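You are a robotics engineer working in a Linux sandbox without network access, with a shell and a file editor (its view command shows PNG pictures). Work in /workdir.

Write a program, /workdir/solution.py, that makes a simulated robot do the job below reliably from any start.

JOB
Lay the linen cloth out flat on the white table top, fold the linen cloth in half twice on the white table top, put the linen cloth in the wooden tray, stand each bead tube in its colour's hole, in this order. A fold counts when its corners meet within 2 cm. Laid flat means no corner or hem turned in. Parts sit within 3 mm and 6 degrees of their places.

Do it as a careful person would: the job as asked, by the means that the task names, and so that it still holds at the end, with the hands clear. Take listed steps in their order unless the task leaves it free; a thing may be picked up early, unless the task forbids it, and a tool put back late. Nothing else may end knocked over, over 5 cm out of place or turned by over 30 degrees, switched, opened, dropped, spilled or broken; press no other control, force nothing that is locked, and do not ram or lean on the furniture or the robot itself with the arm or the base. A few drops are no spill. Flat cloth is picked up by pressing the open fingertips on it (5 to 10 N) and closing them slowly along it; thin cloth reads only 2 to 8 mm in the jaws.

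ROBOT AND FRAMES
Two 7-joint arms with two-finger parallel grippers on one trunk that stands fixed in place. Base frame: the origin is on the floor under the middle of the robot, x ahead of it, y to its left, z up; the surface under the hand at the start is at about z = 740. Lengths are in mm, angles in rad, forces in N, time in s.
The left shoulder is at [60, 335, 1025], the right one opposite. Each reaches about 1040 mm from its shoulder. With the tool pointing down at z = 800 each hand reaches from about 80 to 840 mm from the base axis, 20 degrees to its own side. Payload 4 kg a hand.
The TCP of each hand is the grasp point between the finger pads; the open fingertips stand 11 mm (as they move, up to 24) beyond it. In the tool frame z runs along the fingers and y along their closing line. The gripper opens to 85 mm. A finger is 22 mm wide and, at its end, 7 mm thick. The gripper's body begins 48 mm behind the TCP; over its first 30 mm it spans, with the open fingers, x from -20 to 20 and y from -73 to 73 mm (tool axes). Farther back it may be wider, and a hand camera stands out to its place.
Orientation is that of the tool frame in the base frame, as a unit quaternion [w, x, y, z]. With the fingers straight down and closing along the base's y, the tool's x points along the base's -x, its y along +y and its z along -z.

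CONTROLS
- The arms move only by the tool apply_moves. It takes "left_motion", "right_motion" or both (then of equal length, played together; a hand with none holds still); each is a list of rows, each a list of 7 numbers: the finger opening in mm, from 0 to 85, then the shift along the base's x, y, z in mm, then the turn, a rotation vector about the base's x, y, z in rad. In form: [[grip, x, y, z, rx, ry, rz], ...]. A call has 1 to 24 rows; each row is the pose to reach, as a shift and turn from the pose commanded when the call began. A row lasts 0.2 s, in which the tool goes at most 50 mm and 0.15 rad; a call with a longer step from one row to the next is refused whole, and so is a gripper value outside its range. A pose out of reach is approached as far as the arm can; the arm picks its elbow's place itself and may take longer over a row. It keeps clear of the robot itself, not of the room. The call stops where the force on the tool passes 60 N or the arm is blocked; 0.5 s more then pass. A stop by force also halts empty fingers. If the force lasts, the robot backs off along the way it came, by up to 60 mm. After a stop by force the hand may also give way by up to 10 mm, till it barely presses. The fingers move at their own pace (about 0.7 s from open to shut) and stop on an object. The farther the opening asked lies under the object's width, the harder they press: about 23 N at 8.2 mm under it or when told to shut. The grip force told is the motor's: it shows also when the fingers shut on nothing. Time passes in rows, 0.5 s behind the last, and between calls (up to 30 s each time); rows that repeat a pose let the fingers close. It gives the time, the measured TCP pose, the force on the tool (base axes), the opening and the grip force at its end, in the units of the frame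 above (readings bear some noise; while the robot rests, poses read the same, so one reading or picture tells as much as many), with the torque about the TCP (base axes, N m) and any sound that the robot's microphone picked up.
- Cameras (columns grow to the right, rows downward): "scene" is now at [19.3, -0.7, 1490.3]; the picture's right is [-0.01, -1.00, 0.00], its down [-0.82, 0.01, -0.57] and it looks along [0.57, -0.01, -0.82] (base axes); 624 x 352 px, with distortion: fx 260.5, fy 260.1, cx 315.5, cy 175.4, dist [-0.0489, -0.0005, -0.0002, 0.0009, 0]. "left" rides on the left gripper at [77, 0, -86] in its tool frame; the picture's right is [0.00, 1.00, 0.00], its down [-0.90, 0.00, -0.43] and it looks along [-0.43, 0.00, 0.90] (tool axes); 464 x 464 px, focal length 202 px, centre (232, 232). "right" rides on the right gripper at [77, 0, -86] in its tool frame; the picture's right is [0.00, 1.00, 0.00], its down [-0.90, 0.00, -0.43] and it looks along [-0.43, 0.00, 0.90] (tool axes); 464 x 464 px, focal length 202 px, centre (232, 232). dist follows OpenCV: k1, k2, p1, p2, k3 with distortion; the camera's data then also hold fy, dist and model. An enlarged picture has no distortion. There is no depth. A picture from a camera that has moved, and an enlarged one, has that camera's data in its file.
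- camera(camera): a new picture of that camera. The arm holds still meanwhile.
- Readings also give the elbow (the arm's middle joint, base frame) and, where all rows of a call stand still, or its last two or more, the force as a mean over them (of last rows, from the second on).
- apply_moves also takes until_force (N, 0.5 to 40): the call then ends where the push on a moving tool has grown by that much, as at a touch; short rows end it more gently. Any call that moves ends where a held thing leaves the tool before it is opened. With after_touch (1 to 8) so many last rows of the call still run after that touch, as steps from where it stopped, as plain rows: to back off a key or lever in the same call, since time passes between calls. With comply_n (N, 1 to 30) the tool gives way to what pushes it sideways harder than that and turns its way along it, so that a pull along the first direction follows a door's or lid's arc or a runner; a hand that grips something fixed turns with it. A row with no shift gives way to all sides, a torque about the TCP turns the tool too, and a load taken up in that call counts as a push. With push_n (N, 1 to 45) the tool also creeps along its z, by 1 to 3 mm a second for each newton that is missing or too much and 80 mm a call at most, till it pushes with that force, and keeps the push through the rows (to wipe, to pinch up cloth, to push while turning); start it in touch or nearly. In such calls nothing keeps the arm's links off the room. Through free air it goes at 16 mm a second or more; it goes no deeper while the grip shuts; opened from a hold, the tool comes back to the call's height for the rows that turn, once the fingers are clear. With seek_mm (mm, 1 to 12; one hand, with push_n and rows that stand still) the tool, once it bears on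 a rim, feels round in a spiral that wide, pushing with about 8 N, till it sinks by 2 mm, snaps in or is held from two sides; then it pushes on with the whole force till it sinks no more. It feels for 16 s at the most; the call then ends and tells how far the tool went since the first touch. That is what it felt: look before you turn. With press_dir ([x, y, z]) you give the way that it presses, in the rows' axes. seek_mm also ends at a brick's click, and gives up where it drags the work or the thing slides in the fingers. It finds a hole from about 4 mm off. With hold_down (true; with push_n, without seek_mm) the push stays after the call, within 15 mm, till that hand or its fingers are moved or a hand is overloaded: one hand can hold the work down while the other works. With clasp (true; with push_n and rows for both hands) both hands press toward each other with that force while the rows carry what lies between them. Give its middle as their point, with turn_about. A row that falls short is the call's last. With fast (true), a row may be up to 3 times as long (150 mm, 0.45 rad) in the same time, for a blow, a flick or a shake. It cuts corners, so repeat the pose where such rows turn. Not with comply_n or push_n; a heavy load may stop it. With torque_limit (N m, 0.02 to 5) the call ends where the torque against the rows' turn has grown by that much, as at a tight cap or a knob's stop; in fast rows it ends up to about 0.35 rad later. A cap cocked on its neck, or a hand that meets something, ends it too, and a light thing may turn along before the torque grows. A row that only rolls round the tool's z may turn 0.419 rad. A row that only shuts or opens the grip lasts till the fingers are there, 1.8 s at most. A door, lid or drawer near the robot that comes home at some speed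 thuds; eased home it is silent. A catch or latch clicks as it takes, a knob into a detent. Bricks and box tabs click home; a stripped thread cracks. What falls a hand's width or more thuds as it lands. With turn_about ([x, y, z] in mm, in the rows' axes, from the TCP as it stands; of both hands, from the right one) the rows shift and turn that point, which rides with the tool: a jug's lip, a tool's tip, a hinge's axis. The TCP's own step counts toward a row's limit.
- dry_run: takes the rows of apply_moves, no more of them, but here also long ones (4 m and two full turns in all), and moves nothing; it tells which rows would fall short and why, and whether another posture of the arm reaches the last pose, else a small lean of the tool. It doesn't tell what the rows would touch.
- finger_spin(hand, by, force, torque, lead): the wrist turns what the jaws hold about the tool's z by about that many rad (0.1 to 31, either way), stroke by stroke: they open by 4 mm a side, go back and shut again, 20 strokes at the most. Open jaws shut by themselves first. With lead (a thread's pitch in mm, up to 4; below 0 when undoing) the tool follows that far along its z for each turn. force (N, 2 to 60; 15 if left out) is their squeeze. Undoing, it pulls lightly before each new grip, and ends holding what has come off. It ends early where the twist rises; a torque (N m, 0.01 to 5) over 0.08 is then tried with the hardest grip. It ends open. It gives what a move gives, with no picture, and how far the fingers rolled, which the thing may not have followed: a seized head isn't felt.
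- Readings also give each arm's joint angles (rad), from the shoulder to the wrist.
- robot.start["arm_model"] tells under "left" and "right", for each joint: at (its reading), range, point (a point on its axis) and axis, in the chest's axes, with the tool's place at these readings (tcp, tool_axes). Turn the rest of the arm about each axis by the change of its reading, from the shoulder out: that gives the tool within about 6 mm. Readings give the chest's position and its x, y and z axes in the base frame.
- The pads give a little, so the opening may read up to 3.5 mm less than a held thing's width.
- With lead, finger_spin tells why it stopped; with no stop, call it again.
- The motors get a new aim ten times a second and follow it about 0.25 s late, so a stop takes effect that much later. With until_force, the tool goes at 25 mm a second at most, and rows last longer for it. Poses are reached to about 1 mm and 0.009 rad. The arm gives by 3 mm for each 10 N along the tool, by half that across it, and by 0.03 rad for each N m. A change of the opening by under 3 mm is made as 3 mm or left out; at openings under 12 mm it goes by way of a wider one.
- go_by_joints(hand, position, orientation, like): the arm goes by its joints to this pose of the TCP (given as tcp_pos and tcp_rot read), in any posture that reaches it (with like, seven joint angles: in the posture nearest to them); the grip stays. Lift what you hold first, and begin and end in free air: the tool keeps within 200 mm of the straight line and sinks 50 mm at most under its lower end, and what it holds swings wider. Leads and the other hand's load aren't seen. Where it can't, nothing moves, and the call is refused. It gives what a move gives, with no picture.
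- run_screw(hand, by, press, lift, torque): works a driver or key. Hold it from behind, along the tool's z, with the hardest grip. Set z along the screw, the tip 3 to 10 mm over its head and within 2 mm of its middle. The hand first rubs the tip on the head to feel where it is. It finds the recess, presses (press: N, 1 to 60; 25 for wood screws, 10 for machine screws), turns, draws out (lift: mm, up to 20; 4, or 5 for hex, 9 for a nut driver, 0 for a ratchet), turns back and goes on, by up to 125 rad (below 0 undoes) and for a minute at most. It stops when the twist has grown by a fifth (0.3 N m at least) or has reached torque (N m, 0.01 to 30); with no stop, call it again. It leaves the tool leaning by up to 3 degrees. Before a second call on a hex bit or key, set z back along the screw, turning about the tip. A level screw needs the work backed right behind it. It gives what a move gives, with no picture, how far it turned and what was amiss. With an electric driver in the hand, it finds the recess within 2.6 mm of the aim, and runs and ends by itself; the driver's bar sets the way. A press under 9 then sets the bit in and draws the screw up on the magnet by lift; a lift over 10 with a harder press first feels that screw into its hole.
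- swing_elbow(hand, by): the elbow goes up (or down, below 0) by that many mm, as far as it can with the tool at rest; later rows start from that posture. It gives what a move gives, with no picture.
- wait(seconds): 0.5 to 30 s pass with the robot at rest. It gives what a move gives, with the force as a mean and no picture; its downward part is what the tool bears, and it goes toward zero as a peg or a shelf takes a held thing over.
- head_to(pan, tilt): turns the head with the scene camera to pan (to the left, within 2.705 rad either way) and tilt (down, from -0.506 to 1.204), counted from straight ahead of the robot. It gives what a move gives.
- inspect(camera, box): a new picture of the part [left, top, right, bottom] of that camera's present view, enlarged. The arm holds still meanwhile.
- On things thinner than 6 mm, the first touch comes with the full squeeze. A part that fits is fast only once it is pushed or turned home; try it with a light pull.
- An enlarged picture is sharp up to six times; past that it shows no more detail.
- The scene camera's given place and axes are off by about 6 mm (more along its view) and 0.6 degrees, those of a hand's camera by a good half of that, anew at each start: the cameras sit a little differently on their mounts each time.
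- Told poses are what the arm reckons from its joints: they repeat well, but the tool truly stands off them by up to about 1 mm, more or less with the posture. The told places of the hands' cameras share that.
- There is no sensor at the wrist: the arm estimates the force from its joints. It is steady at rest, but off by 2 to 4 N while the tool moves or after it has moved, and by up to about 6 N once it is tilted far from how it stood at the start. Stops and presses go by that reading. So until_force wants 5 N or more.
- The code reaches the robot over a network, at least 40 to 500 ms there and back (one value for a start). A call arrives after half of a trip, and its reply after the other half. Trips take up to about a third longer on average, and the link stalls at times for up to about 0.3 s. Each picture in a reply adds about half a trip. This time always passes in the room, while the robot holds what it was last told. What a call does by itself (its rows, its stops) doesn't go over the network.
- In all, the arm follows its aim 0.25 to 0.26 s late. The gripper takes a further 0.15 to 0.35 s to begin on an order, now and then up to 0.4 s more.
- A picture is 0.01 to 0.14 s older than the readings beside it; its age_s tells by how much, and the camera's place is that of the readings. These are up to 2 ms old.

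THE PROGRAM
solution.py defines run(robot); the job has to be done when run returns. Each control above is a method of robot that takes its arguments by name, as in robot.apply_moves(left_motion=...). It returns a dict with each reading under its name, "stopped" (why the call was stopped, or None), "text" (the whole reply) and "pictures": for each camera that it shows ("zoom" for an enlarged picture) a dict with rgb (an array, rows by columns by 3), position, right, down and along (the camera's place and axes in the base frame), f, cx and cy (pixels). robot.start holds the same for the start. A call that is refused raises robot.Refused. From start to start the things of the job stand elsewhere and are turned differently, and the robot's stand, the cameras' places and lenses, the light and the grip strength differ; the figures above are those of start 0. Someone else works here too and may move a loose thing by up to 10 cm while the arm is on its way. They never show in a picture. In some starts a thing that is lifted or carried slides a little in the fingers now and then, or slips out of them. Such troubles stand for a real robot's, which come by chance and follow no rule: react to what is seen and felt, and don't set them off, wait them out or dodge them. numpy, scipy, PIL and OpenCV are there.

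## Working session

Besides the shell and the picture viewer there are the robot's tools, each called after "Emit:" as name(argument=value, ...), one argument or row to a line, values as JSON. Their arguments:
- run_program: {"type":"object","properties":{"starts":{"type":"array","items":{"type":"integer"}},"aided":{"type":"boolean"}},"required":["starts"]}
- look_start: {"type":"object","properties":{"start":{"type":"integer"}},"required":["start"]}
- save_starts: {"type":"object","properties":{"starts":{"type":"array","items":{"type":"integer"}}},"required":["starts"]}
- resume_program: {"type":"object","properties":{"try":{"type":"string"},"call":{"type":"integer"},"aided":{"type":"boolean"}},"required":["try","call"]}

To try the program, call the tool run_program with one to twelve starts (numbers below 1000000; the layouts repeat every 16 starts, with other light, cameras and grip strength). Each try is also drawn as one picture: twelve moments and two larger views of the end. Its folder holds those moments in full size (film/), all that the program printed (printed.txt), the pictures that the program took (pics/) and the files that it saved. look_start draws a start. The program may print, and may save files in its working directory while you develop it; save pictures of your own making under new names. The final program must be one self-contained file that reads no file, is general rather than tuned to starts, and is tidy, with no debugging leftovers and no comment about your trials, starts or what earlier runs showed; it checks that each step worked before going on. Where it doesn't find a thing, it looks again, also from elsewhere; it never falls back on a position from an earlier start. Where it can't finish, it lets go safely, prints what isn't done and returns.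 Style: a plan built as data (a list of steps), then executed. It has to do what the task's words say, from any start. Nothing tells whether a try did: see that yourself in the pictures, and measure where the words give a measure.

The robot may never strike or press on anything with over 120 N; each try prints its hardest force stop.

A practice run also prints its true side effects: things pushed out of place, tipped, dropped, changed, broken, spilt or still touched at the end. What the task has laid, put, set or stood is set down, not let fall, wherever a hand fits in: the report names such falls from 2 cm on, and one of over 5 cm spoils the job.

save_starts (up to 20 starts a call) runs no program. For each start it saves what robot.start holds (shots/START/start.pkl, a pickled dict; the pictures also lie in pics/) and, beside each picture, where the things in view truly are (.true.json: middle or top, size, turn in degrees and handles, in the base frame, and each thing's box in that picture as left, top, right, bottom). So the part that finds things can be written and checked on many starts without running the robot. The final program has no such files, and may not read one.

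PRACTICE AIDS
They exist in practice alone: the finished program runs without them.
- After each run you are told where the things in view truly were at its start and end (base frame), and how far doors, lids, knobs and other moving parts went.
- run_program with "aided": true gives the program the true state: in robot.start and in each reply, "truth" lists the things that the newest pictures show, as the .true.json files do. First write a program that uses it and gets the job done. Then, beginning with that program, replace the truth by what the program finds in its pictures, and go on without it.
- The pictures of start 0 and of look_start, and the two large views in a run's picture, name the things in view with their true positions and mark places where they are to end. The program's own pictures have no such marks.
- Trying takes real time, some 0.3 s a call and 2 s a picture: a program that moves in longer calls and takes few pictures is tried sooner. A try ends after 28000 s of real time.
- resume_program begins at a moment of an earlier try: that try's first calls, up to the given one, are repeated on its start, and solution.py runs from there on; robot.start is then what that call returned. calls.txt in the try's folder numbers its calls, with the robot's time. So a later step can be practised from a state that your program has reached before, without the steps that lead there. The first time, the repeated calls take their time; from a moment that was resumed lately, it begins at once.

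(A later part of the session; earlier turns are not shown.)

```bash
cd /workdir; cat src/i_flat.py
```

```text
# ---------------------------------------------------------------- laying the cloth flat

CORNER_DEPTH, CORNER_OPENING = 34., 46.
HEM_SPAN = CLOTH_SIDE - 68.
AWAY, TOWARD = 1, -1
HEM_LAY = {AWAY: ((-45, 290), (-45, 140), (25, 90), (130, 55), (290, 34)),       # depth and height of the hands
           TOWARD: ((390, 285), (320, 245), (195, 135), (110, 60), (40, 34))}
LANDING = 20.           # the hands come down backward by this much, so that the corners' tips trail outward
PATIENCE = 1800.        # s on the robot's clock; no lay is begun after that


@dataclass
class Hold:
    """A corner of the outline, the pose that pinches it, and the hand's yaw when the corner is laid down."""
    corner: Corner
    pose: Pose
    final_yaw: float


def pinch_place(table, corner):
    """Where to pinch a corner: a little way in, or farther if it hangs over the table's edge."""
    depth = np.clip(17 / np.sin(np.radians(corner.angle / 2) + .01), CORNER_DEPTH - min(corner.blunt, 8), 60)
    places = (corner.point + (depth + more) * corner.inward for more in range(0, 61, 10))
    return next((p for p in places if table.holds(p, 14)), None)


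def hold_options(bench, hand, corner, final_place, final_inward):
    options = []
    p = pinch_place(bench.table, corner)
    for cost, pose in () if p is None else pinch_options(bench, hand, p, bearing(corner.inward), CORNER_OPENING):
        final = upright(hand, final_place, TABLE_Z + 10, pose.yaw + bearing(final_inward) - bearing(corner.inward)).within()
        if abs(final.twist) < 2.4 and bench.has_room(final, CORNER_OPENING):
            options.append((cost + .1 * abs(final.twist - pose.twist), Hold(corner, pose, final.yaw)))
    return options[:16:2]


def peering(pose):
    """The pose from which the hand's camera sees the place of this pinch."""
    return replace(pose, tip=pose.tip - pose.axes @ [12, 0, 100])


def lay_place(bench, depth, across=0.):
    return bench.table.point(bench.lane() + across, depth)


@dataclass
class Notes:
    """Where the last lay let go of the cloth, where pinches have failed since, and how many lays have not helped."""
    laid: tuple = ()
    missed: tuple = ()
    idle: int = 0

    def laid_last(self, corners):
        return all(any(norm(corner.point - p) < 55 for p in self.laid) for corner in corners)

    def weight(self, corners, repeat):
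        """How much corners are worth trying; those that were laid last count by the given share."""
        misses = sum(norm(corner.point - p) < 30 for corner in corners for p in self.missed)
        return .45 ** misses * (repeat if self.laid_last(corners) else 1)


def hem_hands(bench, holds, depth, height, span):
    return [upright(hand, lay_place(bench, depth, -SIDE[hand] * span / 2), TABLE_Z + height, hold.final_yaw).within(700)
            for hand, hold in zip(HANDS, holds)]


def hem_lift(bench, holds, poses, way):
    """The stations that take a pinched hem up, slack, to where its lay begins."""
    left, right = poses
    span, middle, along = norm(left.tip - right.tip), (left.tip + right.tip)[:2] / 2, unit((left.tip - right.tip)[:2])
    slack = max(min(span, HEM_SPAN) - 30, min(span, 150))
    return [[pose.at(middle + SIDE[pose.hand] * along * min(span, slack + 15) / 2, TABLE_Z + 210).within() for pose in poses],
            hem_hands(bench, holds, *HEM_LAY[way][0], max(slack, 150))]


def hem_holds(bench, corners, way):
    """The ways in which the left and the right hand can take these corners, with their costs, the best first."""
    table, depth = bench.table, HEM_LAY[way][-1][0]
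    lefts, rights = (hold_options(bench, hand, corner, lay_place(bench, depth, -SIDE[hand] * HEM_SPAN / 2),
                                  SIDE[hand] * table.right - way * table.back) for hand, corner in zip(HANDS, corners))
    options = sorted(((a + b, [left, right]) for a, left in lefts for b, right in rights), key=lambda option: option[0])
    return list(islice((option for option in options if clearance(option[1][0].pose, option[1][1].pose, 60) > 25), 0, 13, 6))


def choose_pair(bench, cloth, notes):
    """The two corners that most likely end a hem and that the hands can take, with the way to lay them.

    On a heap any two outlying corners help. On an open cloth only sure ones do: a pinch would set a fold there for good.
    """
    arms, choices, heaped = bench.arms, [], cloth.share < OPEN_SHARE
    pairs = [(cloth.hem_chance(*pair), *pair) for pair in permutations(cloth.corners, 2) if 130 < norm(pair[1].point - pair[0].point) < 335]
    for chance, first, second in sorted((pair for pair in pairs if pair[0] > 0), key=lambda pair: -pair[0])[:12]:
        hem = second.point - first.point
        gain = (chance + heaped * .08 * min(norm(hem) / 260, 1) ** 2) * notes.weight((first, second), .4 if heaped else .75)
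        risk = 0 if heaped else 1 - chance + .35 * notes.idle * notes.laid_last((first, second))
        for way, corners, ease in ((AWAY, (second, first), 1.), (TOWARD, (first, second), .7)):
            swing = abs(wrap(bearing(way * bench.table.back) - bearing(-left_of(hem))))
            for cost, holds in hem_holds(bench, corners, way) if swing < 2.15 else ():
                choices.append((gain * ease * np.exp(-.06 * (swing + cost)) - risk, chance, holds, way))
    for value, chance, holds, way in sorted(choices, key=lambda choice: -choice[0])[:12]:
        poses = [hold.pose for hold in holds]
        if (heaped or chance > .3) and arms.could_move(*arms.way_to([*map(peering, poses)]), [*map(skim, poses)], *hem_lift(bench, holds, poses, way)):
            print("  choice %.2f %.2f" % (value, chance), "best", np.round(sorted(pair[0] for pair in pairs)[-3:], 2).tolist())  #D
            return holds, way
    return None


def choose_corner(bench, cloth, notes):
    """The corner that is most likely one of the cloth's own and that a hand can take."""
    options = []
    for corner in cloth.corners + [cloth.corner_at(index) for index in cloth.four_corners()]:
        gain = (corner.chance + .1) * notes.weight([corner], .7)
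        for hand in HANDS:
            options += [(gain * np.exp(-.15 * cost - .1 * (hand == "right")), hold) for cost, hold
                        in hold_options(bench, hand, corner, lay_place(bench, CORNER_LAY[-1][0]), -bench.table.back)]
    return max(options, key=lambda option: option[0], default=(0, None))[1]


def take_corners(bench, holds):
    """Look at each corner closely and pinch it."""
    arms, poses = bench.arms, []
    if len(holds) == 1:
        arms.park(other_hand(holds[0].pose.hand))
    arms.travel(*(peering(hold.pose) for hold in holds), opening=60)
    for hold in holds:
        pose, corner = hold.pose, hold.corner
        near = find_cloth(arms.close_view(pose.hand, around(corner.point, TABLE_Z, 90)), corner.point, 110)
        again = min(near.corners, key=lambda other: norm(other.point - corner.point), default=None) if near else None
        p = pinch_place(bench.table, again) if again and norm(again.point - corner.point) < 25 else None
        if p is not None and bench.has_room(pose.at(p), CORNER_OPENING, 4.):
            pose = pose.at(p)
        if near is None or near.depth_of(pose.tip) < -6:
            raise Slip("the corner is not where it was")
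        poses.append(pose)
    if not pinch(bench, poses, CORNER_OPENING, 10):
        raise Slip("the pinch came up empty")


def lay_by_hem(bench, holds, way):
    """Hang the cloth from both hands with the hem between them taut, and lay it down along the lane."""
    arms, hands_at = bench.arms, partial(hem_hands, bench, holds)
    arms.move(*hem_lift(bench, holds, [arms.pose(hand) for hand in HANDS], way), step=40)
    arms.move(hands_at(*HEM_LAY[way][0], HEM_SPAN), step=8, until_force=5)
    span = norm(arms.pose("left").tip - arms.pose("right").tip)
    print("span", round(span), [arms.gap(hand) for hand in HANDS])  #D
    arms.move(*(hands_at(depth, height, span) for depth, height in HEM_LAY[way][1:]), step=25)
    end = HEM_LAY[way][-1][0]
    landed = hands_at(end - way * LANDING, 0, span - 18)
    arms.move(hands_at(end, 22, span), [skim(pose, 4.) for pose in landed], step=14)
    press_open(arms, {pose.hand: outward_slide(bench, pose, way) for pose in landed}, CORNER_OPENING + 4)


def outward_slide(bench, pose, way):
    """The slide that draws a laid corner on and out, as far out as there is room."""
    slides = [(LANDING + 6) * way * bench.table.back - out * SIDE[pose.hand] * bench.table.right for out in (20, 15, 10, 5, 0)]
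    return next((slide for slide in slides if bench.has_room(pose.shifted(slide), CORNER_OPENING + 4, 3.)), slides[-1])


def shake_out(bench, cloth):
    """Pinch up a little of the top layer well inside the outline, and lay the cloth down anew from there."""
    options = []
    for p in cloth.middle + 22 * (np.mgrid[-5:6, -5:6].reshape(2, -1).T):
        depth = cloth.depth_of(p)
        if depth > 20 and bench.table.holds(p, 25):
            z = TRAY_FLOOR_Z + 4 if bench.tray.inside(p) > 0 else TABLE_Z + 1
            options += [(cost - min(depth, 40) / 20 - norm(p - cloth.middle) / 150, pose) for hand in HANDS
                        for cost, pose in pinch_options(bench, hand, p, outward(hand, p), 50, 0., z)]
    if not options:
        raise Trouble("no part of the cloth is in reach")
    pose = min(options, key=lambda option: option[0])[1]
    print("  ACT shake", pose.hand, bench.table.place(pose.tip))  #D
    bench.arms.park(other_hand(pose.hand))
    bench.arms.travel(hover(pose), opening=36)
    if pinch(bench, [pose], 36, 8) or pinch(bench, [pose], 50, 11):
        lay_by_one_hand(bench, pose.hand)
    else:
        release(bench.arms, [hover(pose, 12)], 46)


def spread_once(bench, cloth, notes, hands):
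    """One lay: by two corners, by one, or from inside, as far as they offer. Gives the notes for the next."""
    arms = bench.arms
    pair = choose_pair(bench, cloth, notes) if hands > 1 else None
    holds = pair[0] if pair else [choose_corner(bench, cloth, notes) if hands else None]
    try:
        if holds[0] is None:
            shake_out(bench, cloth)
            return Notes()
        report(bench, cloth, holds, pair and pair[1])  #D
        take_corners(bench, holds)
        if pair:
            lay_by_hem(bench, *pair)
        else:
            lay_by_one_hand(bench, holds[0].pose.hand, holds[0].final_yaw)
    except Trouble as trouble:
        print("TROUBLE", trouble)  #D
        missed = tuple(hold.corner.point for hold in holds if hold and not holds_cloth(arms, hold.pose.hand))
        recover(bench)
        return replace(notes, missed=notes.missed + missed)
    return Notes(tuple(arms.pose(hold.pose.hand).tip[:2] for hold in holds))


def square_for(bench, corners):
    """Where four corners belong: on the nearest square of the cloth's size that fits on the lane."""
    places = bench.table.place(corners)
    middle = places.mean(0)
    spokes = np.arctan2(*(places - middle).T[::-1]) - np.pi / 4
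    skew = np.angle(np.exp(4j * spokes).sum()) / 4
    spokes = np.round((spokes - skew) / (np.pi / 2)) * np.pi / 2 + np.pi / 4
    width = bench.free_width(middle[1] + 160)
    skew = np.clip(skew, *np.array([-1, 1]) * np.clip((width - 16) / CLOTH_SIDE - 1, 0, .15))
    half = CLOTH_SIDE / 2 * (np.cos(skew) + abs(np.sin(skew)))
    middle = np.maximum(np.minimum(middle, (width - half - 8, 215)), (half + 7, half + 12))
    return bench.table.point(*(middle + CLOTH_SIDE / np.sqrt(2) * heading(spokes + skew).T).T[..., None])


def smooth(bench, cloth):
    """Draw the corners of the open cloth out to their places, two opposite ones at a time. False if that is too far."""
    corners = [cloth.corner_at(index) for index in cloth.four_corners()]
    points = np.array([corner.point for corner in corners])
    square = square_for(bench, points)
    if np.linalg.norm(square - points, axis=1).max() > 75:
        return False
    starts = [corner.point + 26 * corner.inward for corner in corners]
    strokes = [(start, aim - 23 * unit(aim - square.mean(0)) - start) for start, aim in zip(starts, square)]
    for k in np.argsort(np.linalg.norm(points[:2] - points[2:], axis=1)):
        stroke(bench, strokes[k], strokes[k + 2])
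    return True


def lies_on_lane(bench, cloth):
    return np.all(bench.table.holds(cloth.outline, -3)) and bench.tray.distance(cloth.outline).min() > -3


def lay_flat(bench):
    notes, best, idle, smoothed = Notes(), 0., 0, 0.
    while bench.arms.reading["clock"] < PATIENCE:
        cloth = look_at_cloth(bench)
        if clear_lane(bench):
            cloth = look_at_cloth(bench)
        if cloth.flaw(1 if smoothed else .7) is None and lies_on_lane(bench, cloth) and first_ridge(bench, cloth):
            return
        if cloth.share > smoothed + .012 and cloth.is_open(248 if idle % 3 < 2 else 228) and smooth(bench, cloth):
            smoothed = cloth.share
            continue
        idle, best, smoothed = 0 if cloth.share > best + .05 else idle + 1, max(best, cloth.share), 0.
        hands = 2 if idle < (3 if cloth.share < OPEN_SHARE else 6) else 1 if bench.setbacks["fresh start"] % 3 < 2 else 0
        notes = spread_once(bench, cloth, replace(notes, idle=idle), hands)
        if hands < 2:
            bench.setbacks["fresh start"] += 1
            best = 0.
    raise Trouble("the cloth does not lie flat")
```

```bash
cd /workdir; cat src/j_folds.py src/l_plan.py
```

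```text
# ---------------------------------------------------------------- the first fold
# Both hands pinch up a ridge along the cloth's middle, check that it lies out equally far on either side,
# hang it in front of the table, and draw it onto the top over the edge.

HALF_SIDE = CLOTH_SIDE / 2
RIDGE_OPENING, RIDGE_HEIGHT = 40., 52.
SKIRT = 103.            # how far the cloth lies out beside the ridge if the fingers took up all that they spanned
RIDGE_ALOFT = 143.
RIDGE_LAY = ((-50, 73), (10, 55), (80, 35), (161, 16))         # depth and height of the hands


def facing(corners):
    """The way from the near side of a frame into it."""
    return left_of(unit(corners[1] + corners[2] - corners[0] - corners[3]))


def folded_frame(bench, width):
    """The frame of the folded cloth, if it is this wide, half its side deep, and trim."""
    cloth = bench.cloth or look_at_cloth(bench)
    corners = cloth.frame(bench.to_fold)
    sides = np.linalg.norm(np.roll(corners, -1, 0) - corners, axis=1)
    over = sides - (width, HALF_SIDE) * 2
    tips = [corner.point for corner in cloth.corners if corner.angle < 110]
    split = max((norm(a - b) for a, b in permutations(tips, 2) if norm(a - b) < 80), default=0)
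    print("  frame", sides, "fill %.2f split %d" % (cloth.area / polygon_area(corners), split), dists())  #D
    if over.max() > 17 or over.min() < -.1 * width - 8 or split > 24 or not .88 < cloth.area / polygon_area(corners) < 1.07:
        raise Spoiled("the fold is not trim")
    bench.to_fold = facing(corners)
    return corners


def skirts(bench, pose, inward):
    """How far the cloth's corners lie out to the left and to the right of the hand that holds up the ridge's end."""
    ticks, rows = np.arange(40., 150.), np.arange(-20., 10., 2.)
    places = pose.tip[:2] + rows[:, None, None] * inward + np.array([1, -1])[:, None, None, None] * ticks[:, None] * left_of(inward)
    view = bench.arms.close_view(pose.hand, at_height(places.reshape(-1, 2), TABLE_Z))
    masks = [cloth_mask(view.sample(at_height(side, TABLE_Z + 2))) for side in places]
    return np.array([np.sort((mask * ticks).max(1))[-3] for mask in masks])


def raise_ridge(bench, poses):
    """Pinch up the ridge and hold it taut; gives the poses, and how unevenly the cloth lies out from it."""
    arms = bench.arms
    across = unit((poses[1].tip - poses[0].tip)[:2])
    arms.travel(*map(hover, poses), opening=RIDGE_OPENING)
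    if not pinch(bench, poses, RIDGE_OPENING, 12):
        return poses, np.inf
    poses = [pose.shifted(-2 * SIDE[pose.hand] * across, TABLE_Z + RIDGE_HEIGHT) for pose in poses]
    arms.move(poses, step=15)
    seen = np.array([skirts(bench, pose, SIDE[pose.hand] * across) for pose in poses])
    tent(bench, poses, seen)  #D
    thick = max(map(arms.gap, HANDS)) - 5.5
    return poses, max(np.abs(seen[:, 0] - seen[:, 1]).max(), 1.3 * (seen.max() - SKIRT), 8 + 5 * thick if thick > 0 else 0)


def lay_ridge(bench, poses):
    """Lay the ridge's cloth down doubled, along the table's front edge."""
    arms, table = bench.arms, bench.table
    middle = (poses[0].tip + poses[1].tip)[:2] / 2
    swing = wrap(bearing(table.right) - bearing(poses[1].tip - poses[0].tip))

    def hands_at(depth, height, share=1.):
        place = middle + share * (lay_place(bench, depth) - middle)
        return [pose.swung(share * swing).at(place + turned(pose.tip[:2] - middle, share * swing), TABLE_Z + height).within() for pose in poses]

    low = [hands_at(*station) for station in RIDGE_LAY]
    arms.move(*(hands_at(RIDGE_LAY[0][0], RIDGE_ALOFT, share) for share in [*np.linspace(0, 1, 7), 1, 1]), step=35)
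    arms.move(*low, step=22)
    arms.move(*[low[-1]] * 3, opening=30)
    arms.move(hands_at(RIDGE_LAY[-1][0] + 30, 12), hands_at(RIDGE_LAY[-1][0] + 40, 72), step=15)
    bench.to_fold = table.back


def first_ridge(bench, cloth):
    """The poses that pinch the flat cloth's middle line at its left and right sides, or None."""
    corners = cloth.frame(bench.table.back)
    ends = (corners[0] + corners[3]) / 2, (corners[1] + corners[2]) / 2
    poses = []
    for hand, end, other in zip(HANDS, ends, ends[::-1]):
        inward = unit(other - end)
        side = cloth.outline[np.linalg.norm(cloth.outline - end, axis=1).argmin()]
        options = pinch_options(bench, hand, end + (18 + (side - end) @ inward) * inward, bearing(inward), RIDGE_OPENING, 0.)
        if not options:
            return None
        pose = options[0][1]
        poses.append(pose.shifted(np.clip(50 * pose.lean @ inward, -4, 6) * inward))
    return apart(poses, RIDGE_OPENING)


def fold_in_half(bench):
    arms = bench.arms
    poses = bench.cloth and first_ridge(bench, bench.cloth)
    if not poses:
        raise Spoiled("the cloth has to be laid flat again")
    poses, uneven = raise_ridge(bench, poses)
    if uneven > min(9 + 2 * bench.setbacks["uneven ridge"], 15):
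        bench.setbacks["uneven ridge"] += 1
        arms.move([pose.at(z=TABLE_Z + 14) for pose in poses], step=12)
        press_open(arms, dict.fromkeys(HANDS, np.zeros(2)), RIDGE_OPENING + 10)
        raise Spoiled("the ridge did not run along the cloth's middle")
    lay_ridge(bench, poses)
    folded_frame(bench, CLOTH_SIDE)


# ---------------------------------------------------------------- taking folded cloth by its faces
# A pinch from above would shift its layers against each other. So one end is slid out over the table's edge,
# and each hand scoops up a corner of it from the side. The cloth's own corners are always at the right hand.

OVERHANG = 32.
SCOOP_OUT = 18.                     # the fingertips: outside the table's edge,
SCOOP_IN = np.array([26., -22.])    # and in from the cloth's left and right sides
SCOOP_LEAN, SCOOP_TILT, SCOOP_OPENING = .7, .18, 70.
SCOOP_DRAW = np.array([9., 4.])     # how far the closing jaws draw these sides toward the robot
HELD_WIDTH = 33.                    # of the cloth in the right hand's jaws


def end_hands(middle, way, z, span, flip=None):
    """Both hands, leaning apart, on the corners of an end from which the cloth lies this way.

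    With flip, from 0 to 1, the hands are rolled so that they turn that end over.
    """
    rolls = (0, 0) if flip is None else (flip * np.pi, (1 - flip) * np.pi)
    return [Pose(hand, at_height(middle + SIDE[hand] * left_of(way) * span / 2, z), bearing(way) + roll,
                 SCOOP_TILT * way - SIDE[hand] * SCOOP_LEAN * left_of(way)).within() for hand, roll in zip(HANDS, rolls)]


def yawning(pose, opening):
    """The pose that keeps the lower fingertip in its place while the jaws are this far open."""
    inward = pose.axes[:, 1] * np.sign(pose.axes[2, 1])
    return replace(pose, tip=pose.tip + opening / 2 * inward + opening ** 2 / 650 * pose.axes[:, 2])


def work_jaws(arms, poses, openings):
    """Open or close the jaws step by step by their upper fingers alone."""
    arms.rows({pose.hand: [[opening, *(yawning(pose, opening).tcp - arms.pose(pose.hand).tcp), 0, 0, 0] for opening in openings]
               for pose in poses})


def let_end_go(arms, poses):
    """Open the jaws a little, and draw the lower fingers out from under the cloth."""
    work_jaws(arms, poses, [12, 22, 22, 22])
    out = [unit((pose.tip - other.tip)[:2]) for pose, other in zip(poses, poses[::-1])]
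    arms.move(*([yawning(pose, 22).shifted(aside * way, pose.tip[2] + up) for pose, way in zip(poses, out)]
                for aside, up in ((14, 7), (32, 22), (45, 80))), step=12)


def edge_place(bench):
    """From the table's left edge to where the cloth's end is taken."""
    return float(np.clip(bench.free_width(280) - 125, 130, 165))


def slide_out(bench, corners):
    """Slide and turn the cloth under two fingertips till the near side of this frame overhangs the table's edge."""
    table, middle, way = bench.table, corners.mean(0), facing(corners)
    half = norm(corners[2] + corners[3] - corners[0] - corners[1]) / 4
    angle, shift = wrap(bearing(table.back) - bearing(way)), table.point(edge_place(bench), half - OVERHANG) - middle
    spokes = ((62 - half) * way, (half - 24) * way) if half > 100 else (44 * (way + left_of(way)), -20 * way - 44 * left_of(way))
    shares, paths = np.linspace(0, 1, 3 + int(6 * abs(angle))), []
    print("  slide %.2f" % angle, table.place(middle), table.place(middle + shift))  #D
    for hand, spoke in zip(HANDS, spokes):
        places = [middle + share ** (.6 if half > 100 else 1.3) * shift + turned(spoke * (1 + .02 * share), share * angle) for share in shares]
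        options = ([upright(hand, p, TABLE_Z, outward(hand, places[0]) + twist + share * angle).within(700) for p, share in zip(places, shares)]
                   for twist in sorted(np.arange(-2.2, 2.3, .2), key=lambda twist: abs(twist + angle / 2)))
        paths.append(next((path for path in options if all(bench.has_room(pose, 0) and abs(pose.twist) < 2.4 for pose in path)), None))
    if None in paths:
        raise Trouble("there is no room to slide the cloth")
    wipe(bench, *(apart(list(poses), 0) for poses in zip(*paths)), step=10.)
    bench.to_fold = turned(bench.to_fold, angle)


def bring_end_out(bench, length):
    """Have the end to the left of the cloth's last fold overhang the table's edge.

    Gives the places on the table of the frame's corners, as they would be if that end did not droop.
    """
    lengths = np.full((2, 1), length)
    for _ in range(4):
        corners = np.roll(folded_frame(bench, length), 1, 0)
        sides = corners[:2] - corners[:1:-1]
        seen = np.linalg.norm(sides, axis=1, keepdims=True)
        lengths = np.maximum(lengths, seen)
        corners[:2] += sides * (lengths / seen - 1)
        places = bench.table.place(corners)
        print("  end", places.round().tolist(), rel(bench))  #D
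        if np.all(np.abs(places[:2, 1] + OVERHANG + (2, 0)) < (9, 6)) and abs(places[:2, 0].mean() - edge_place(bench)) < 20:
            return places
        slide_out(bench, corners)
    raise Trouble("the cloth's end does not overhang the table's edge")


def scoop_end(bench, places, flip=None):
    """Take the overhanging end in both hands; gives the place across the table of their middle, and their span."""
    arms, table = bench.arms, bench.table
    tips = places[:2, 0] + SCOOP_IN
    poses = end_hands(table.point(tips.mean(), -SCOOP_OUT), table.back, TABLE_Z - 3, np.ptp(tips), flip)
    beside = [pose.shifted(-32 * SIDE[pose.hand] * table.right, TABLE_Z - 42) for pose in poses]
    arms.travel(*(yawning(hover(pose, 100), SCOOP_OPENING) for pose in beside), opening=SCOOP_OPENING)
    bench.cloth = None
    for pose, start in zip(poses[::-1], beside[::-1]):
        arms.move(*(yawning(station, SCOOP_OPENING) for station in (start, pose.at(z=start.tip[2]), pose)), step=16)
        work_jaws(arms, [pose], [56, 42, 28, 14, 0, 0, 0])
    snap(bench, table.point(edge_place(bench), 0), 130)  #D
    if not all(holds_cloth(arms, hand) for hand in HANDS):
        let_end_go(arms, poses)
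        raise Trouble("the fingers did not get the cloth's end")
    return tips.mean(), np.ptp(tips)


# ---------------------------------------------------------------- the second fold
# One half of the doubled cloth stays where it lies, while the hands turn the other over onto it.

FLAP_ARC = ((0., 0, 0., 0), (.02, 24, .05, 0), (.1, 64, .22, 7), (.26, 100, .42, 12), (.47, 117, .6, 12), (.7, 104, .82, 6),
            (.86, 70, .97, 0), (.96, 38, 1., 0), (1., 15, 1., 0))       # share of the way, height, flip, and slack between the hands


def fold_in_half_again(bench):
    arms, table = bench.arms, bench.table
    places = bring_end_out(bench, CLOTH_SIDE)
    across, span = scoop_end(bench, places, 0.)
    depths = places[:2, 1] + places[:1:-1, 1] + SCOOP_OUT - 2 * SCOOP_DRAW
    skew = np.clip((depths[1] - depths[0]) / HALF_SIDE, -.1, .1)
    start, goal = table.point(across, -SCOOP_OUT), table.point(places[2, 0] - HELD_WIDTH - span / 2, depths[1] - skew * (span / 2 + HELD_WIDTH))
    arc = [end_hands(start + share * (goal - start), turned(table.back, share * skew), TABLE_Z + height, span - slack, flip)
           for share, height, flip, slack in FLAP_ARC]
    try:
        arms.move(*arc[1:], step=18)
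    except Trouble:
        passed = np.argmin([norm(poses[0].tip - arms.pose("left").tip) for poses in arc])
        arms.move(*arc[passed::-1], step=18)
        let_end_go(arms, arc[0])
        raise
    snap(bench)  #D
    let_end_go(arms, arc[-1])
    bench.to_fold = -table.back
    folded_frame(bench, HALF_SIDE)


# ---------------------------------------------------------------- putting the cloth in the tray

CARRY_HEIGHT = TABLE_Z + 190
TRAY_LAY = ((55, 150), (48, 112), (5, 72), (-33, 34), (-53, 14))       # along the well, and above its floor


def tray_stations(tray, way, span):
    return [end_hands(tray.middle + along * way, way, TRAY_FLOOR_Z + height, span) for along, height in TRAY_LAY]


def way_into_tray(bench, span):
    """The way along the well in which the hands lay the cloth most easily."""
    def strain(way):
        leans = [(pose.lean @ way, abs(cross(way, pose.lean))) for poses in tray_stations(bench.tray, way, span) for pose in poses]
        return abs(bearing(way)) + 3 * np.linalg.norm(np.array(leans) - (SCOOP_TILT, SCOOP_LEAN), axis=1).max()
    return min(heading(bearing(bench.tray.to_rack) + np.arange(4) * np.pi / 2).T, key=strain)


def clear_tray(bench):
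    """Stand the tubes aside that are in the way of the hands at the tray."""
    poses = tray_stations(bench.tray, way_into_tray(bench, 90), 90)[-1]
    hull = np.vstack([yawning(pose, 22).hull(22) for pose in poses])
    low = hull[hull[:, 2] < CAP_Z + 12, :2]
    stand_aside(bench, [colour for colour, tube in bench.tubes.items() if np.linalg.norm(low - tube, axis=1).min() < CAP_RADIUS + 14])


def put_in_tray(bench):
    arms, table = bench.arms, bench.table
    clear_tray(bench)
    across, span = scoop_end(bench, bring_end_out(bench, HALF_SIDE))
    place, was = table.point(across, -SCOOP_OUT), table.back
    stations = [end_hands(place, was, z, span) for z in (TABLE_Z + 30, CARRY_HEIGHT - 30)]
    for _ in range(3):
        way = way_into_tray(bench, span)
        goal, swing = bench.tray.middle + TRAY_LAY[0][0] * way, wrap(bearing(way) - bearing(was))
        arms.move(*stations, *(end_hands(place + share * (goal - place), turned(was, share * swing), CARRY_HEIGHT, span)
                               for share in np.linspace(.2, 1, 5)), step=30)
        place, was, stations = goal, way, []
        tray = bench.tray_in(arms.close_view("scene", around(bench.tray.middle, RACK_Z, 260)))
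        print("  aloft", dists(), tray and tray.middle - bench.tray.middle)  #D
        if tray is None or norm(tray.rack - bench.tray.rack) + norm(tray.middle - bench.tray.middle) < 16:
            break
        bench.tray = tray
    stations = tray_stations(bench.tray, way_into_tray(bench, span), span)
    arms.move(*stations, step=16)
    snap(bench, bench.tray.middle)  #D
    let_end_go(arms, stations[-1])
    cloth = look_at_cloth(bench)
    print("  in tray", bench.tray.inside(cloth.outline).min(), cloth.area / HALF_SIDE ** 2, (cloth.middle - bench.tray.middle) @ np.c_[way, left_of(way)], dists(), DEV.truth['linen cloth']['top_z'])  #D
    if bench.tray.inside(cloth.outline).min() < -25:
        raise Spoiled("the cloth does not lie in the tray")


# ---------------------------------------------------------------- the plan

def take_hands_clear(bench):
    for hand in sorted(HANDS, key=lambda hand: -bench.arms.pose(hand).tip[2]):
        try:
            bench.arms.park(hand)
        except Trouble:
            bench.arms.reset(hand)


def recover(bench):
    """Set down what the hands hold and take them clear of the work."""
    arms = bench.arms
    bench.cloth = None
    holds_tube = arms.opening[TUBE_HAND] == TUBE_GRIP and arms.gap(TUBE_HAND) > 16
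    for action in (set_tube_down if holds_tube else set_cloth_down, take_hands_clear):
        for _ in range(2):
            try:
                action(bench)
                break
            except Trouble as trouble:
                print(f"While letting go: {trouble}.")


@dataclass
class Step:
    name: str
    action: Callable
    tries: int = 4


LAY_FLAT = Step("lay the cloth flat", lay_flat, 8)
PLAN = [
    Step("find the white table top", find_the_table, 2),
    Step("calibrate the right hand's camera", partial(calibrate_hand_camera, hand="right")),
    Step("calibrate the head's camera", calibrate_head_camera),
    Step("calibrate the left hand's camera", partial(calibrate_hand_camera, hand="left")),
    Step("measure the table", measure_table),
    LAY_FLAT,
    Step("fold the cloth in half", fold_in_half, 8),
    Step("fold the cloth in half again", fold_in_half_again, 8),
    Step("put the cloth in the tray", put_in_tray),
    *(Step(f"stand the {colour} tube in its hole", partial(stand_tube, colour=colour), 5) for colour in HUES),
    Step("take the hands clear", take_hands_clear),
]


def run(robot):
    bench, index = Bench(robot), 0
    while index < len(PLAN):
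        step = PLAN[index]
        try:
            print("STEP", step.name)  #D
            step.action(bench)
            index += 1
        except Trouble as trouble:
            print(f"Could not {step.name}: {trouble}.")
            recover(bench)
            bench.setbacks[step.name] += 1
            if bench.setbacks[step.name] >= step.tries:
                print("Not done: " + "; ".join(later.name for later in PLAN[index:-1]) + ".")
                return
            if isinstance(trouble, Spoiled):
                index = PLAN.index(LAY_FLAT)
    print("All steps are done.")
```

```bash
cd /workdir; cat src/k_tubes.py src/d_things.py src/c_picture.py
```

```text
# ---------------------------------------------------------------- the bead tubes

TUBE_HAND = "right"
HOLD_HEIGHT = 44.       # above the tube's foot
CARRY_CLEARANCE = 7.
TUBE_GRIP = 10.


def tube_pose(bench, p, foot_z, lean, opening):
    """A pose that holds a tube standing here, with that lean and with room for the fingers."""
    out = outward(TUBE_HAND, p)
    for twist in sorted(np.arange(-1.4, 1.5, .2), key=abs):
        pose = holding(p, foot_z, out + twist, lean)
        if pose.at(z=850).reach < FULL_REACH + 15 and bench.has_room(pose, opening, 2.):
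            return pose
    return None


def holding(p, foot_z, yaw, lean):
    pose = Pose(TUBE_HAND, at_height(p, foot_z + HOLD_HEIGHT), yaw, lean * heading(yaw))
    return replace(pose, tip=pose.tip + 9 * pose.axes[:, 2])


def see_cap(bench, colour, p, z=CAP_Z, half=45.):
    """Middle of the cap near p, if an upright tube's cap is there at this height."""
    view = bench.arms.close_view(TUBE_HAND, around(p, z, half + 10))
    guess = spot_cap(view, colour, p, half, z=z)
    cap = None if guess is None else measure_cap(view, colour, guess, z)
    print("cap", colour, cap and (cap[0] - p, round(cap[1], 2)))  #D
    return cap[0] if cap and abs(cap[1] - CAP_RADIUS) < 1. else None


def route(bench, start, goal):
    """A way for a tube's foot that keeps low over the open table, as points with their heights."""
    cell = 10.
    grid = np.stack(np.meshgrid(*(np.arange(-20, size + 21, cell) for size in TABLE_SIZE), indexing="ij"), -1)
    places = bench.table.point(grid[..., :1], grid[..., 1:])
    over_well = bench.tray.inside(places) > -18
    floor = np.maximum(bench.top_at(places, 27.), np.where(over_well, RACK_Z, TABLE_Z))
    toll = 1 + (floor - TABLE_Z) / 7 + 6 * over_well + 12 * ~bench.table.holds(places, 22) \
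        + 30 * (np.linalg.norm(places - SHOULDER[TUBE_HAND][:2], axis=-1) > max(norm(p - SHOULDER[TUBE_HAND][:2]) for p in (start, goal)) + 25)
    first, last = (np.unravel_index(np.linalg.norm(places - p, axis=-1).argmin(), floor.shape) for p in (start, goal))
    came_from, queue = {}, [(0., last, last)]
    while first not in came_from:
        cost, here, before = heapq.heappop(queue)
        if here not in came_from:
            came_from[here] = before
            for dx, dy in np.ndindex(3, 3):
                there = (here[0] + dx - 1, here[1] + dy - 1)
                if 0 <= there[0] < floor.shape[0] and 0 <= there[1] < floor.shape[1]:
                    heapq.heappush(queue, (cost + toll[there] * np.hypot(dx - 1, dy - 1), there, here))
    cells = [first]
    while cells[-1] != last:
        cells.append(came_from[cells[-1]])
    points = gaussian_filter1d(np.array([start, *(places[c] for c in cells), goal]), 1, axis=0, mode="nearest")
    points[0], points[-1] = start, goal
    heights = maximum_filter1d([floor[c] for c in (first, *cells, last)], 3) + CARRY_CLEARANCE
    return np.column_stack([points, heights])[sorted({*range(0, len(points), 2), len(points) - 1})]


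def pick_tube(bench, colour):
    """Take the standing tube in the fingers; gives where it stands."""
    arms = bench.arms
    tube = bench.tubes.pop(colour, None)
    if tube is None:
        tube = bench.search(partial(bench.tube_in, colour=colour))
    if tube is None:
        raise Trouble(f"the {colour} tube was not found")
    needs = [level_pose(TUBE_HAND, p, CAP_Z, outward(TUBE_HAND, p)) for p in (tube, bench.tray.hole(colour))]
    if None in needs:
        raise Trouble(f"the {colour} tube is out of reach")
    lean = max(norm(pose.lean) for pose in needs)
    arms.travel(holding(tube, TABLE_Z + 60, outward(TUBE_HAND, tube), lean), opening=60)
    tube = see_cap(bench, colour, tube)
    if tube is None:
        raise Trouble(f"the {colour} tube does not stand where it was seen")
    pose = tube_pose(bench, tube, TABLE_Z, lean, 44) or tube_pose(bench, tube, TABLE_Z, lean + .3, 36)
    if pose is None:
        raise Trouble(f"there is no room for the fingers round the {colour} tube")
    arms.move(*[pose.at(z=CAP_Z + 14)] * 2, opening=44)
    if arms.move(pose, until_force=7):
        raise Trouble(f"the fingers met something beside the {colour} tube")
    arms.grip([TUBE_HAND], TUBE_GRIP)
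    if not 16 < arms.gap(TUBE_HAND) < 28:
        raise Trouble(f"the fingers did not get the {colour} tube")
    return tube


def carry_tube(bench, start, goal):
    """Take the held tube, low over the table, to just above the goal."""
    now = bench.arms.pose(TUBE_HAND)
    lean = norm(now.lean)
    end = tube_pose(bench, goal, HOLE_FLOOR_Z, lean, 34) or holding(goal, HOLE_FLOOR_Z, outward(TUBE_HAND, goal), lean)
    way = route(bench, start, goal)
    twists = np.linspace(now.twist, end.twist, len(way))
    bench.arms.move(*(holding(p, p[2], outward(TUBE_HAND, p) + twist, lean) for p, twist in zip(way, twists)), step=32)


def set_tube_down(bench):
    """Lower the held tube till it stands, and let go of it."""
    arms = bench.arms
    now = arms.pose(TUBE_HAND)
    arms.move(now.at(z=TABLE_Z + HOLD_HEIGHT - 14), step=5, until_force=6)
    arms.grip([TUBE_HAND], 40)
    arms.rise([TUBE_HAND], 60)


def free_spot(bench, near):
    """The nearest place on the table, off the lane, with room all round for the fingers."""
    places = bench.table.point(*np.mgrid[400:TABLE_SIZE[0] - 50:10, 50:TABLE_SIZE[1] - 50:10].reshape(2, -1, 1))
    free = (bench.top_at(places, 55.) == 0) & (bench.tray.distance(places) > 105)
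    reach = np.linalg.norm(places - SHOULDER[TUBE_HAND][:2], axis=1)
    return places[np.argmin(np.linalg.norm(places - near, axis=1) + 3 * np.maximum(reach - 690, 0) + 1000 * ~free)]


def stand_aside(bench, colours):
    for colour in colours:
        bench.arms.park("left")
        tube = pick_tube(bench, colour)
        spot = free_spot(bench, tube)
        carry_tube(bench, tube, spot)
        set_tube_down(bench)
        bench.tubes[colour] = spot


def clear_lane(bench):
    """Stand the tubes that are in the cloth's way aside. True if there were any."""
    limit = bench.lane() + CLOTH_SIDE / 2 + 50, 470
    in_way = [colour for colour, tube in bench.tubes.items() if np.all(bench.table.place(tube) < limit)]
    stand_aside(bench, in_way)
    return bool(in_way)


def stand_tube(bench, colour):
    arms = bench.arms
    bench.placed.discard(colour)
    bench.look_over()
    tube = pick_tube(bench, colour)
    for _ in range(3):
        hole = bench.tray.hole(colour)
        carry_tube(bench, tube, hole)
        tube, now = hole, arms.pose(TUBE_HAND)
        ring = find_rings(arms.close_view(TUBE_HAND, around(hole, RACK_Z, 50)), hole, 45).get(colour)
        print("ring", None if ring is None else ring - hole)  #D
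        if ring is not None:
            break
        bench.tray = bench.tray_in(arms.view(TUBE_HAND)) or bench.tray_in(arms.view("scene")) or bench.tray
    else:
        raise Trouble(f"the {colour} hole was not seen")
    seated = holding(ring, HOLE_FLOOR_Z, now.yaw, norm(now.lean))
    arms.move(*[hover(seated, RACK_Z - HOLE_FLOOR_Z + 6)] * 2)
    arms.move(hover(seated, -3), step=5, until_force=6)
    print("down", arms.pose(TUBE_HAND).tip - seated.tip)  #D
    if arms.pose(TUBE_HAND).tip[2] > seated.tip[2] + 12:
        arms.rows({TUBE_HAND: [[TUBE_GRIP, 0, 0, 0, 0, 0, 0]] * 3}, push_n=9, seek_mm=6, press_dir=DOWN, until_force=40)
        print("seek", arms.pose(TUBE_HAND).tip - seated.tip)  #D
    arms.grip([TUBE_HAND], 36)
    arms.rise([TUBE_HAND], 50)
    cap = see_cap(bench, colour, ring, HOLE_FLOOR_Z + TUBE_HEIGHT)
    if cap is None or norm(cap - ring) > 3.5:
        raise Trouble(f"the {colour} tube does not sit in its hole")
    bench.placed.add(colour)


# ---------------------------------------------------------------- finding the table, the tray and the tubes

def find_table(view):
    """The bright rectangle of the table's size whose edges stand out best."""
    step, half = 4., 700.
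    middle = np.array([650., 0.])
    image, places = view.from_above(middle, half, TABLE_Z, step)
    seen = view.shows(at_height(places, TABLE_Z))
    light = np.where(seen, np.minimum(image.min(2), 1.1), np.nan).astype(np.float32)
    wide, deep = (int(round(size / step / 2)) for size in TABLE_SIZE)
    centre = (half / step, half / step)
    best = (0., None)
    for degrees in np.arange(-89, 90, 1.):
        spun = cv2.warpAffine(light, cv2.getRotationMatrix2D(centre, -degrees, 1), light.shape, borderValue=np.nan)
        score = 0
        for axis, offset, window in ((0, deep, (2 * wide, 1)), (1, wide, (1, 2 * deep))):
            rise = np.clip(np.nan_to_num(np.roll(spun, -1, axis) - np.roll(spun, 1, axis)), -.15, .15)
            rise, slack = cv2.blur(rise, window), np.ones((3, 3), np.uint8)
            score = score + np.roll(cv2.dilate(rise, slack), offset, axis) + np.roll(cv2.dilate(-rise, slack), -offset, axis)
        score = cv2.GaussianBlur(score * cv2.blur(np.nan_to_num(spun), (2 * wide, 2 * deep)), (0, 0), 1)
        if score.max() > best[0]:
            depth, leftward = np.array(np.unravel_index(score.argmax(), score.shape)) * step - half
            back = heading(np.radians(degrees))
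            corner = middle + (depth - TABLE_SIZE[1] / 2) * back + (leftward + TABLE_SIZE[0] / 2) * left_of(back)
            best = (score.max(), Table(corner, back))
    return best[1] if best[0] > .2 else None


def refine_table(view, table):
    """The table again, from a near view of its front and left edges."""
    lines = []
    offsets = np.arange(-30, 30, .5)
    for along, inward in ((table.right, table.back), (table.back, table.right)):
        feet = table.corner + np.arange(35, 420, 4)[:, None] * along
        points = feet[:, None] + offsets[:, None] * inward
        light = view.sample(at_height(points, TABLE_Z)).min(2)
        rise = gaussian_filter1d(light, 2, axis=1, order=1)
        edge = rise.argmax(1)
        good = view.shows(at_height(points, TABLE_Z)).all(1) & (rise.max(1) > .03) & (light[:, -8:].min(1) > .6)
        if good.sum() < 20:
            return table
        lines.append(fit_line(points[np.arange(len(feet)), edge][good]))
    back = unit(left_of(lines[0][1]) + lines[1][1])
    if abs(lines[0][1] @ lines[1][1]) > .04 or back @ table.back < .995:
        return table
    return Table(meeting((lines[0][0], -left_of(back)), (lines[1][0], back)), back)


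def find_rings(view, middle, half):
    """The middle of each coloured ring of the rack that shows well."""
    image, places = view.from_above(middle, half, RACK_Z)
    inner, outer = RING_RADII
    radius = np.hypot(*np.mgrid[-24:25, -24:25])
    band, beside = (radius > inner) & (radius < outer), (radius < inner - 1) | (radius > outer + 1) & (radius < outer + 4)
    pattern = (band / band.sum() - beside / beside.sum()).astype(np.float32)
    rings = {}
    for colour, hue in HUES.items():
        match = cv2.filter2D(tint(image, hue), -1, pattern)
        if match.max() < .07:
            continue
        guess = places[np.unravel_index(match.argmax(), match.shape)]
        rim = rim_points(view, guess, RACK_Z, (outer - 3.5, outer + 3.5), hue, np.linspace(0, 2 * np.pi, 72, endpoint=False))
        if len(rim) >= 30:
            centre, size, share = fit_circle(rim, guess, outer)
            if abs(size - outer) < 1.5 and share * len(rim) >= 26:
                rings[colour] = centre
    return rings


def find_tray(view, middle, half):
    """The tray, from the row of rings on its rack."""
    rings = find_rings(view, middle, half)
    if len(rings) < 2:
        return None
    rank, seen = np.array([rank_of(colour) for colour in rings]), np.array(list(rings.values()))
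    row = unit((rank - rank.mean()) @ seen)
    rack = seen.mean(0) - rank.mean() * HOLE_PITCH * row
    if np.abs(rack + rank[:, None] * HOLE_PITCH * row - seen).max() > 4:
        return None
    return Tray(rack - HOLES_FROM_TRAY * left_of(row), left_of(row))


def find_wood(view, table):
    """The middle of the largest patch of wood on the table."""
    image, places = view.from_above(table.middle, 480, RACK_Z, 3.)
    patches = blobs(opened(tint(image, WOOD_HUE, 11) > .2, 5) & table.holds(places, -10), places)
    if not patches or len(patches[0]) * 9 < .15 * np.prod(TRAY_SIZE):
        return None
    return np.array(cv2.minAreaRect(patches[0].astype(np.float32))[0], float)


def spot_cap(view, colour, middle, half, allowed=None, z=CAP_Z):
    """Roughly where a cap of this colour is: the best round spot of its size, or None."""
    image, places = view.from_above(middle, half, z, 1.5)
    radius = np.hypot(*np.mgrid[-12:13, -12:13]) * 1.5
    x, y = np.mgrid[-12:13, -12:13]
    away = unit(middle - view.position[:2])
    inside = radius < CAP_RADIUS - 1
    around = (radius > CAP_RADIUS + 1) & (radius < CAP_RADIUS + 6) & (x * away[0] + y * away[1] > -5)
    match = cv2.filter2D(tint(image, HUES[colour], 16), -1, (inside / inside.sum() - around / around.sum()).astype(np.float32))
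    if allowed is not None:
        match = match * allowed(places)
    return places[np.unravel_index(match.argmax(), match.shape)] if match.max() > .11 else None


def measure_cap(view, colour, guess, z=CAP_Z):
    """Middle and radius of a cap's top at this height, from the part of its rim that faces away from the camera."""
    away = guess - view.position[:2]
    spread = 1.7 if norm(away) > CAP_RADIUS else np.pi
    for _ in range(2):
        rim = rim_points(view, guess, z, (CAP_RADIUS - 4.5, CAP_RADIUS + 4.5), HUES[colour],
                         bearing(away) + np.linspace(-spread, spread, 60))
        if len(rim) < 24:
            return None
        guess, radius, share = fit_circle(rim, guess, CAP_RADIUS)
    return (guess, radius) if share > .55 else None


# ---------------------------------------------------------------- pictures

class View:
    """A picture with its camera; mount is a correction of the camera's place and axes, in its own axes."""

    def __init__(self, picture, camera="scene", mount=np.zeros(6)):
        told = np.stack([picture["right"], picture["down"], picture["along"]], 1)
        self.picture, self.camera = picture, camera
        self.position = picture["position"] + told @ mount[:3]
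        self.axes = told @ turn(mount[3:])
        self.focal = np.array([picture["f"], picture.get("fy", picture["f"])])
        self.centre = np.array([picture["cx"], picture["cy"]])
        self.size = np.array(picture["rgb"].shape[1::-1])

    def pixel(self, p):
        d = (np.asarray(p, float) - self.position) @ self.axes
        flat = d[..., :2] / np.maximum(d[..., 2:], 1.)
        if self.picture.get("dist") is not None:
            k1, k2 = self.picture["dist"][:2]
            r2 = np.minimum((flat ** 2).sum(-1, keepdims=True), 3.)
            flat = flat * (1 + k1 * r2 + k2 * r2 ** 2)
        return self.centre + self.focal * flat

    def shows(self, p):
        pixel = self.pixel(p)
        return np.all((pixel > 2) & (pixel < self.size - 2), -1)

    def relevel(self, p, z_from, z_to):
        """Where the ray through a point at one height meets another height."""
        eye = self.position
        return eye[:2] + (np.asarray(p) - eye[:2]) * (eye[2] - z_to) / (eye[2] - z_from)

    def sample(self, points):
        pixel = self.pixel(points).astype(np.float32) - .5
        return cv2.remap(self.balanced(), pixel[..., 0], pixel[..., 1], cv2.INTER_LINEAR)

    def balanced(self):
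        """The colours, scaled so that the table top comes out white."""
        if not hasattr(self, "_balanced"):
            rgb = cv2.GaussianBlur(self.picture["rgb"].astype(np.float32), (0, 0), .6) + 3
            darkest = rgb.min(2)
            self._balanced = rgb / np.median(rgb[darkest >= np.percentile(darkest, 88)], axis=0)
        return self._balanced

    def from_above(self, middle, half, z, step=1.):
        """The level plane at height z as seen from straight above, and the place of each of its pixels."""
        ticks = np.arange(-half, half + step / 2, step)
        places = np.stack(np.meshgrid(middle[0] + ticks, middle[1] + ticks, indexing="ij"), -1)
        return self.sample(at_height(places, z)), places


def tint(image, hue, width=14.):
    """How strongly each pixel shows this hue: its saturation, fading as its own hue differs."""
    hsv = cv2.cvtColor(image, cv2.COLOR_RGB2HSV)
    off = (hsv[..., 0] - hue + 180) % 360 - 180
    return hsv[..., 1] * np.exp(-(off / width) ** 4) * (hsv[..., 2] > .1)


def cloth_mask(image):
    red, green, blue = np.moveaxis(image, -1, 0)
    return (red > 1.3 * green) & (red > 1.25 * blue) & (np.abs(green - blue) < .2 * (red - np.minimum(green, blue)))


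def opened(mask, size):
    return cv2.morphologyEx(mask.astype(np.uint8), cv2.MORPH_OPEN, disc(size))


def closed(mask, size):
    return cv2.morphologyEx(mask.astype(np.uint8), cv2.MORPH_CLOSE, disc(size))


def disc(size):
    return cv2.getStructuringElement(cv2.MORPH_ELLIPSE, (size, size))


def blobs(mask, places):
    """The places of the pixels of each connected part of the mask, the largest first."""
    count, labels, stats, _ = cv2.connectedComponentsWithStats(mask.astype(np.uint8))
    return [places[labels == 1 + k] for k in np.argsort(-stats[1:, cv2.CC_STAT_AREA])[:12]]


def rim_points(view, middle, z, radii, hue, angles):
    """Where a colour ends, going outward from the middle along each of these bearings."""
    steps = np.arange(*radii, .2)
    ways = np.stack([np.cos(angles), np.sin(angles)], -1)
    colours = view.sample(at_height(middle + ways[:, None] * steps[:, None], z))
    shares = colours / np.maximum(colours.sum(-1, keepdims=True), 1e-3)
    fall = -gaussian_filter1d(shares, 2, axis=1, order=1)
    own = np.median(shares[:, :4].reshape(-1, 3), 0) - np.median(shares[:, -4:].reshape(-1, 3), 0)
    edge = (fall @ own).argmax(1)
    coloured = tint(colours, hue, 20)[np.arange(len(angles)), np.maximum(edge - 8, 0)] > .15
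    return (middle + ways * steps[edge, None])[coloured & (edge > 2) & (edge < len(steps) - 3)]
```

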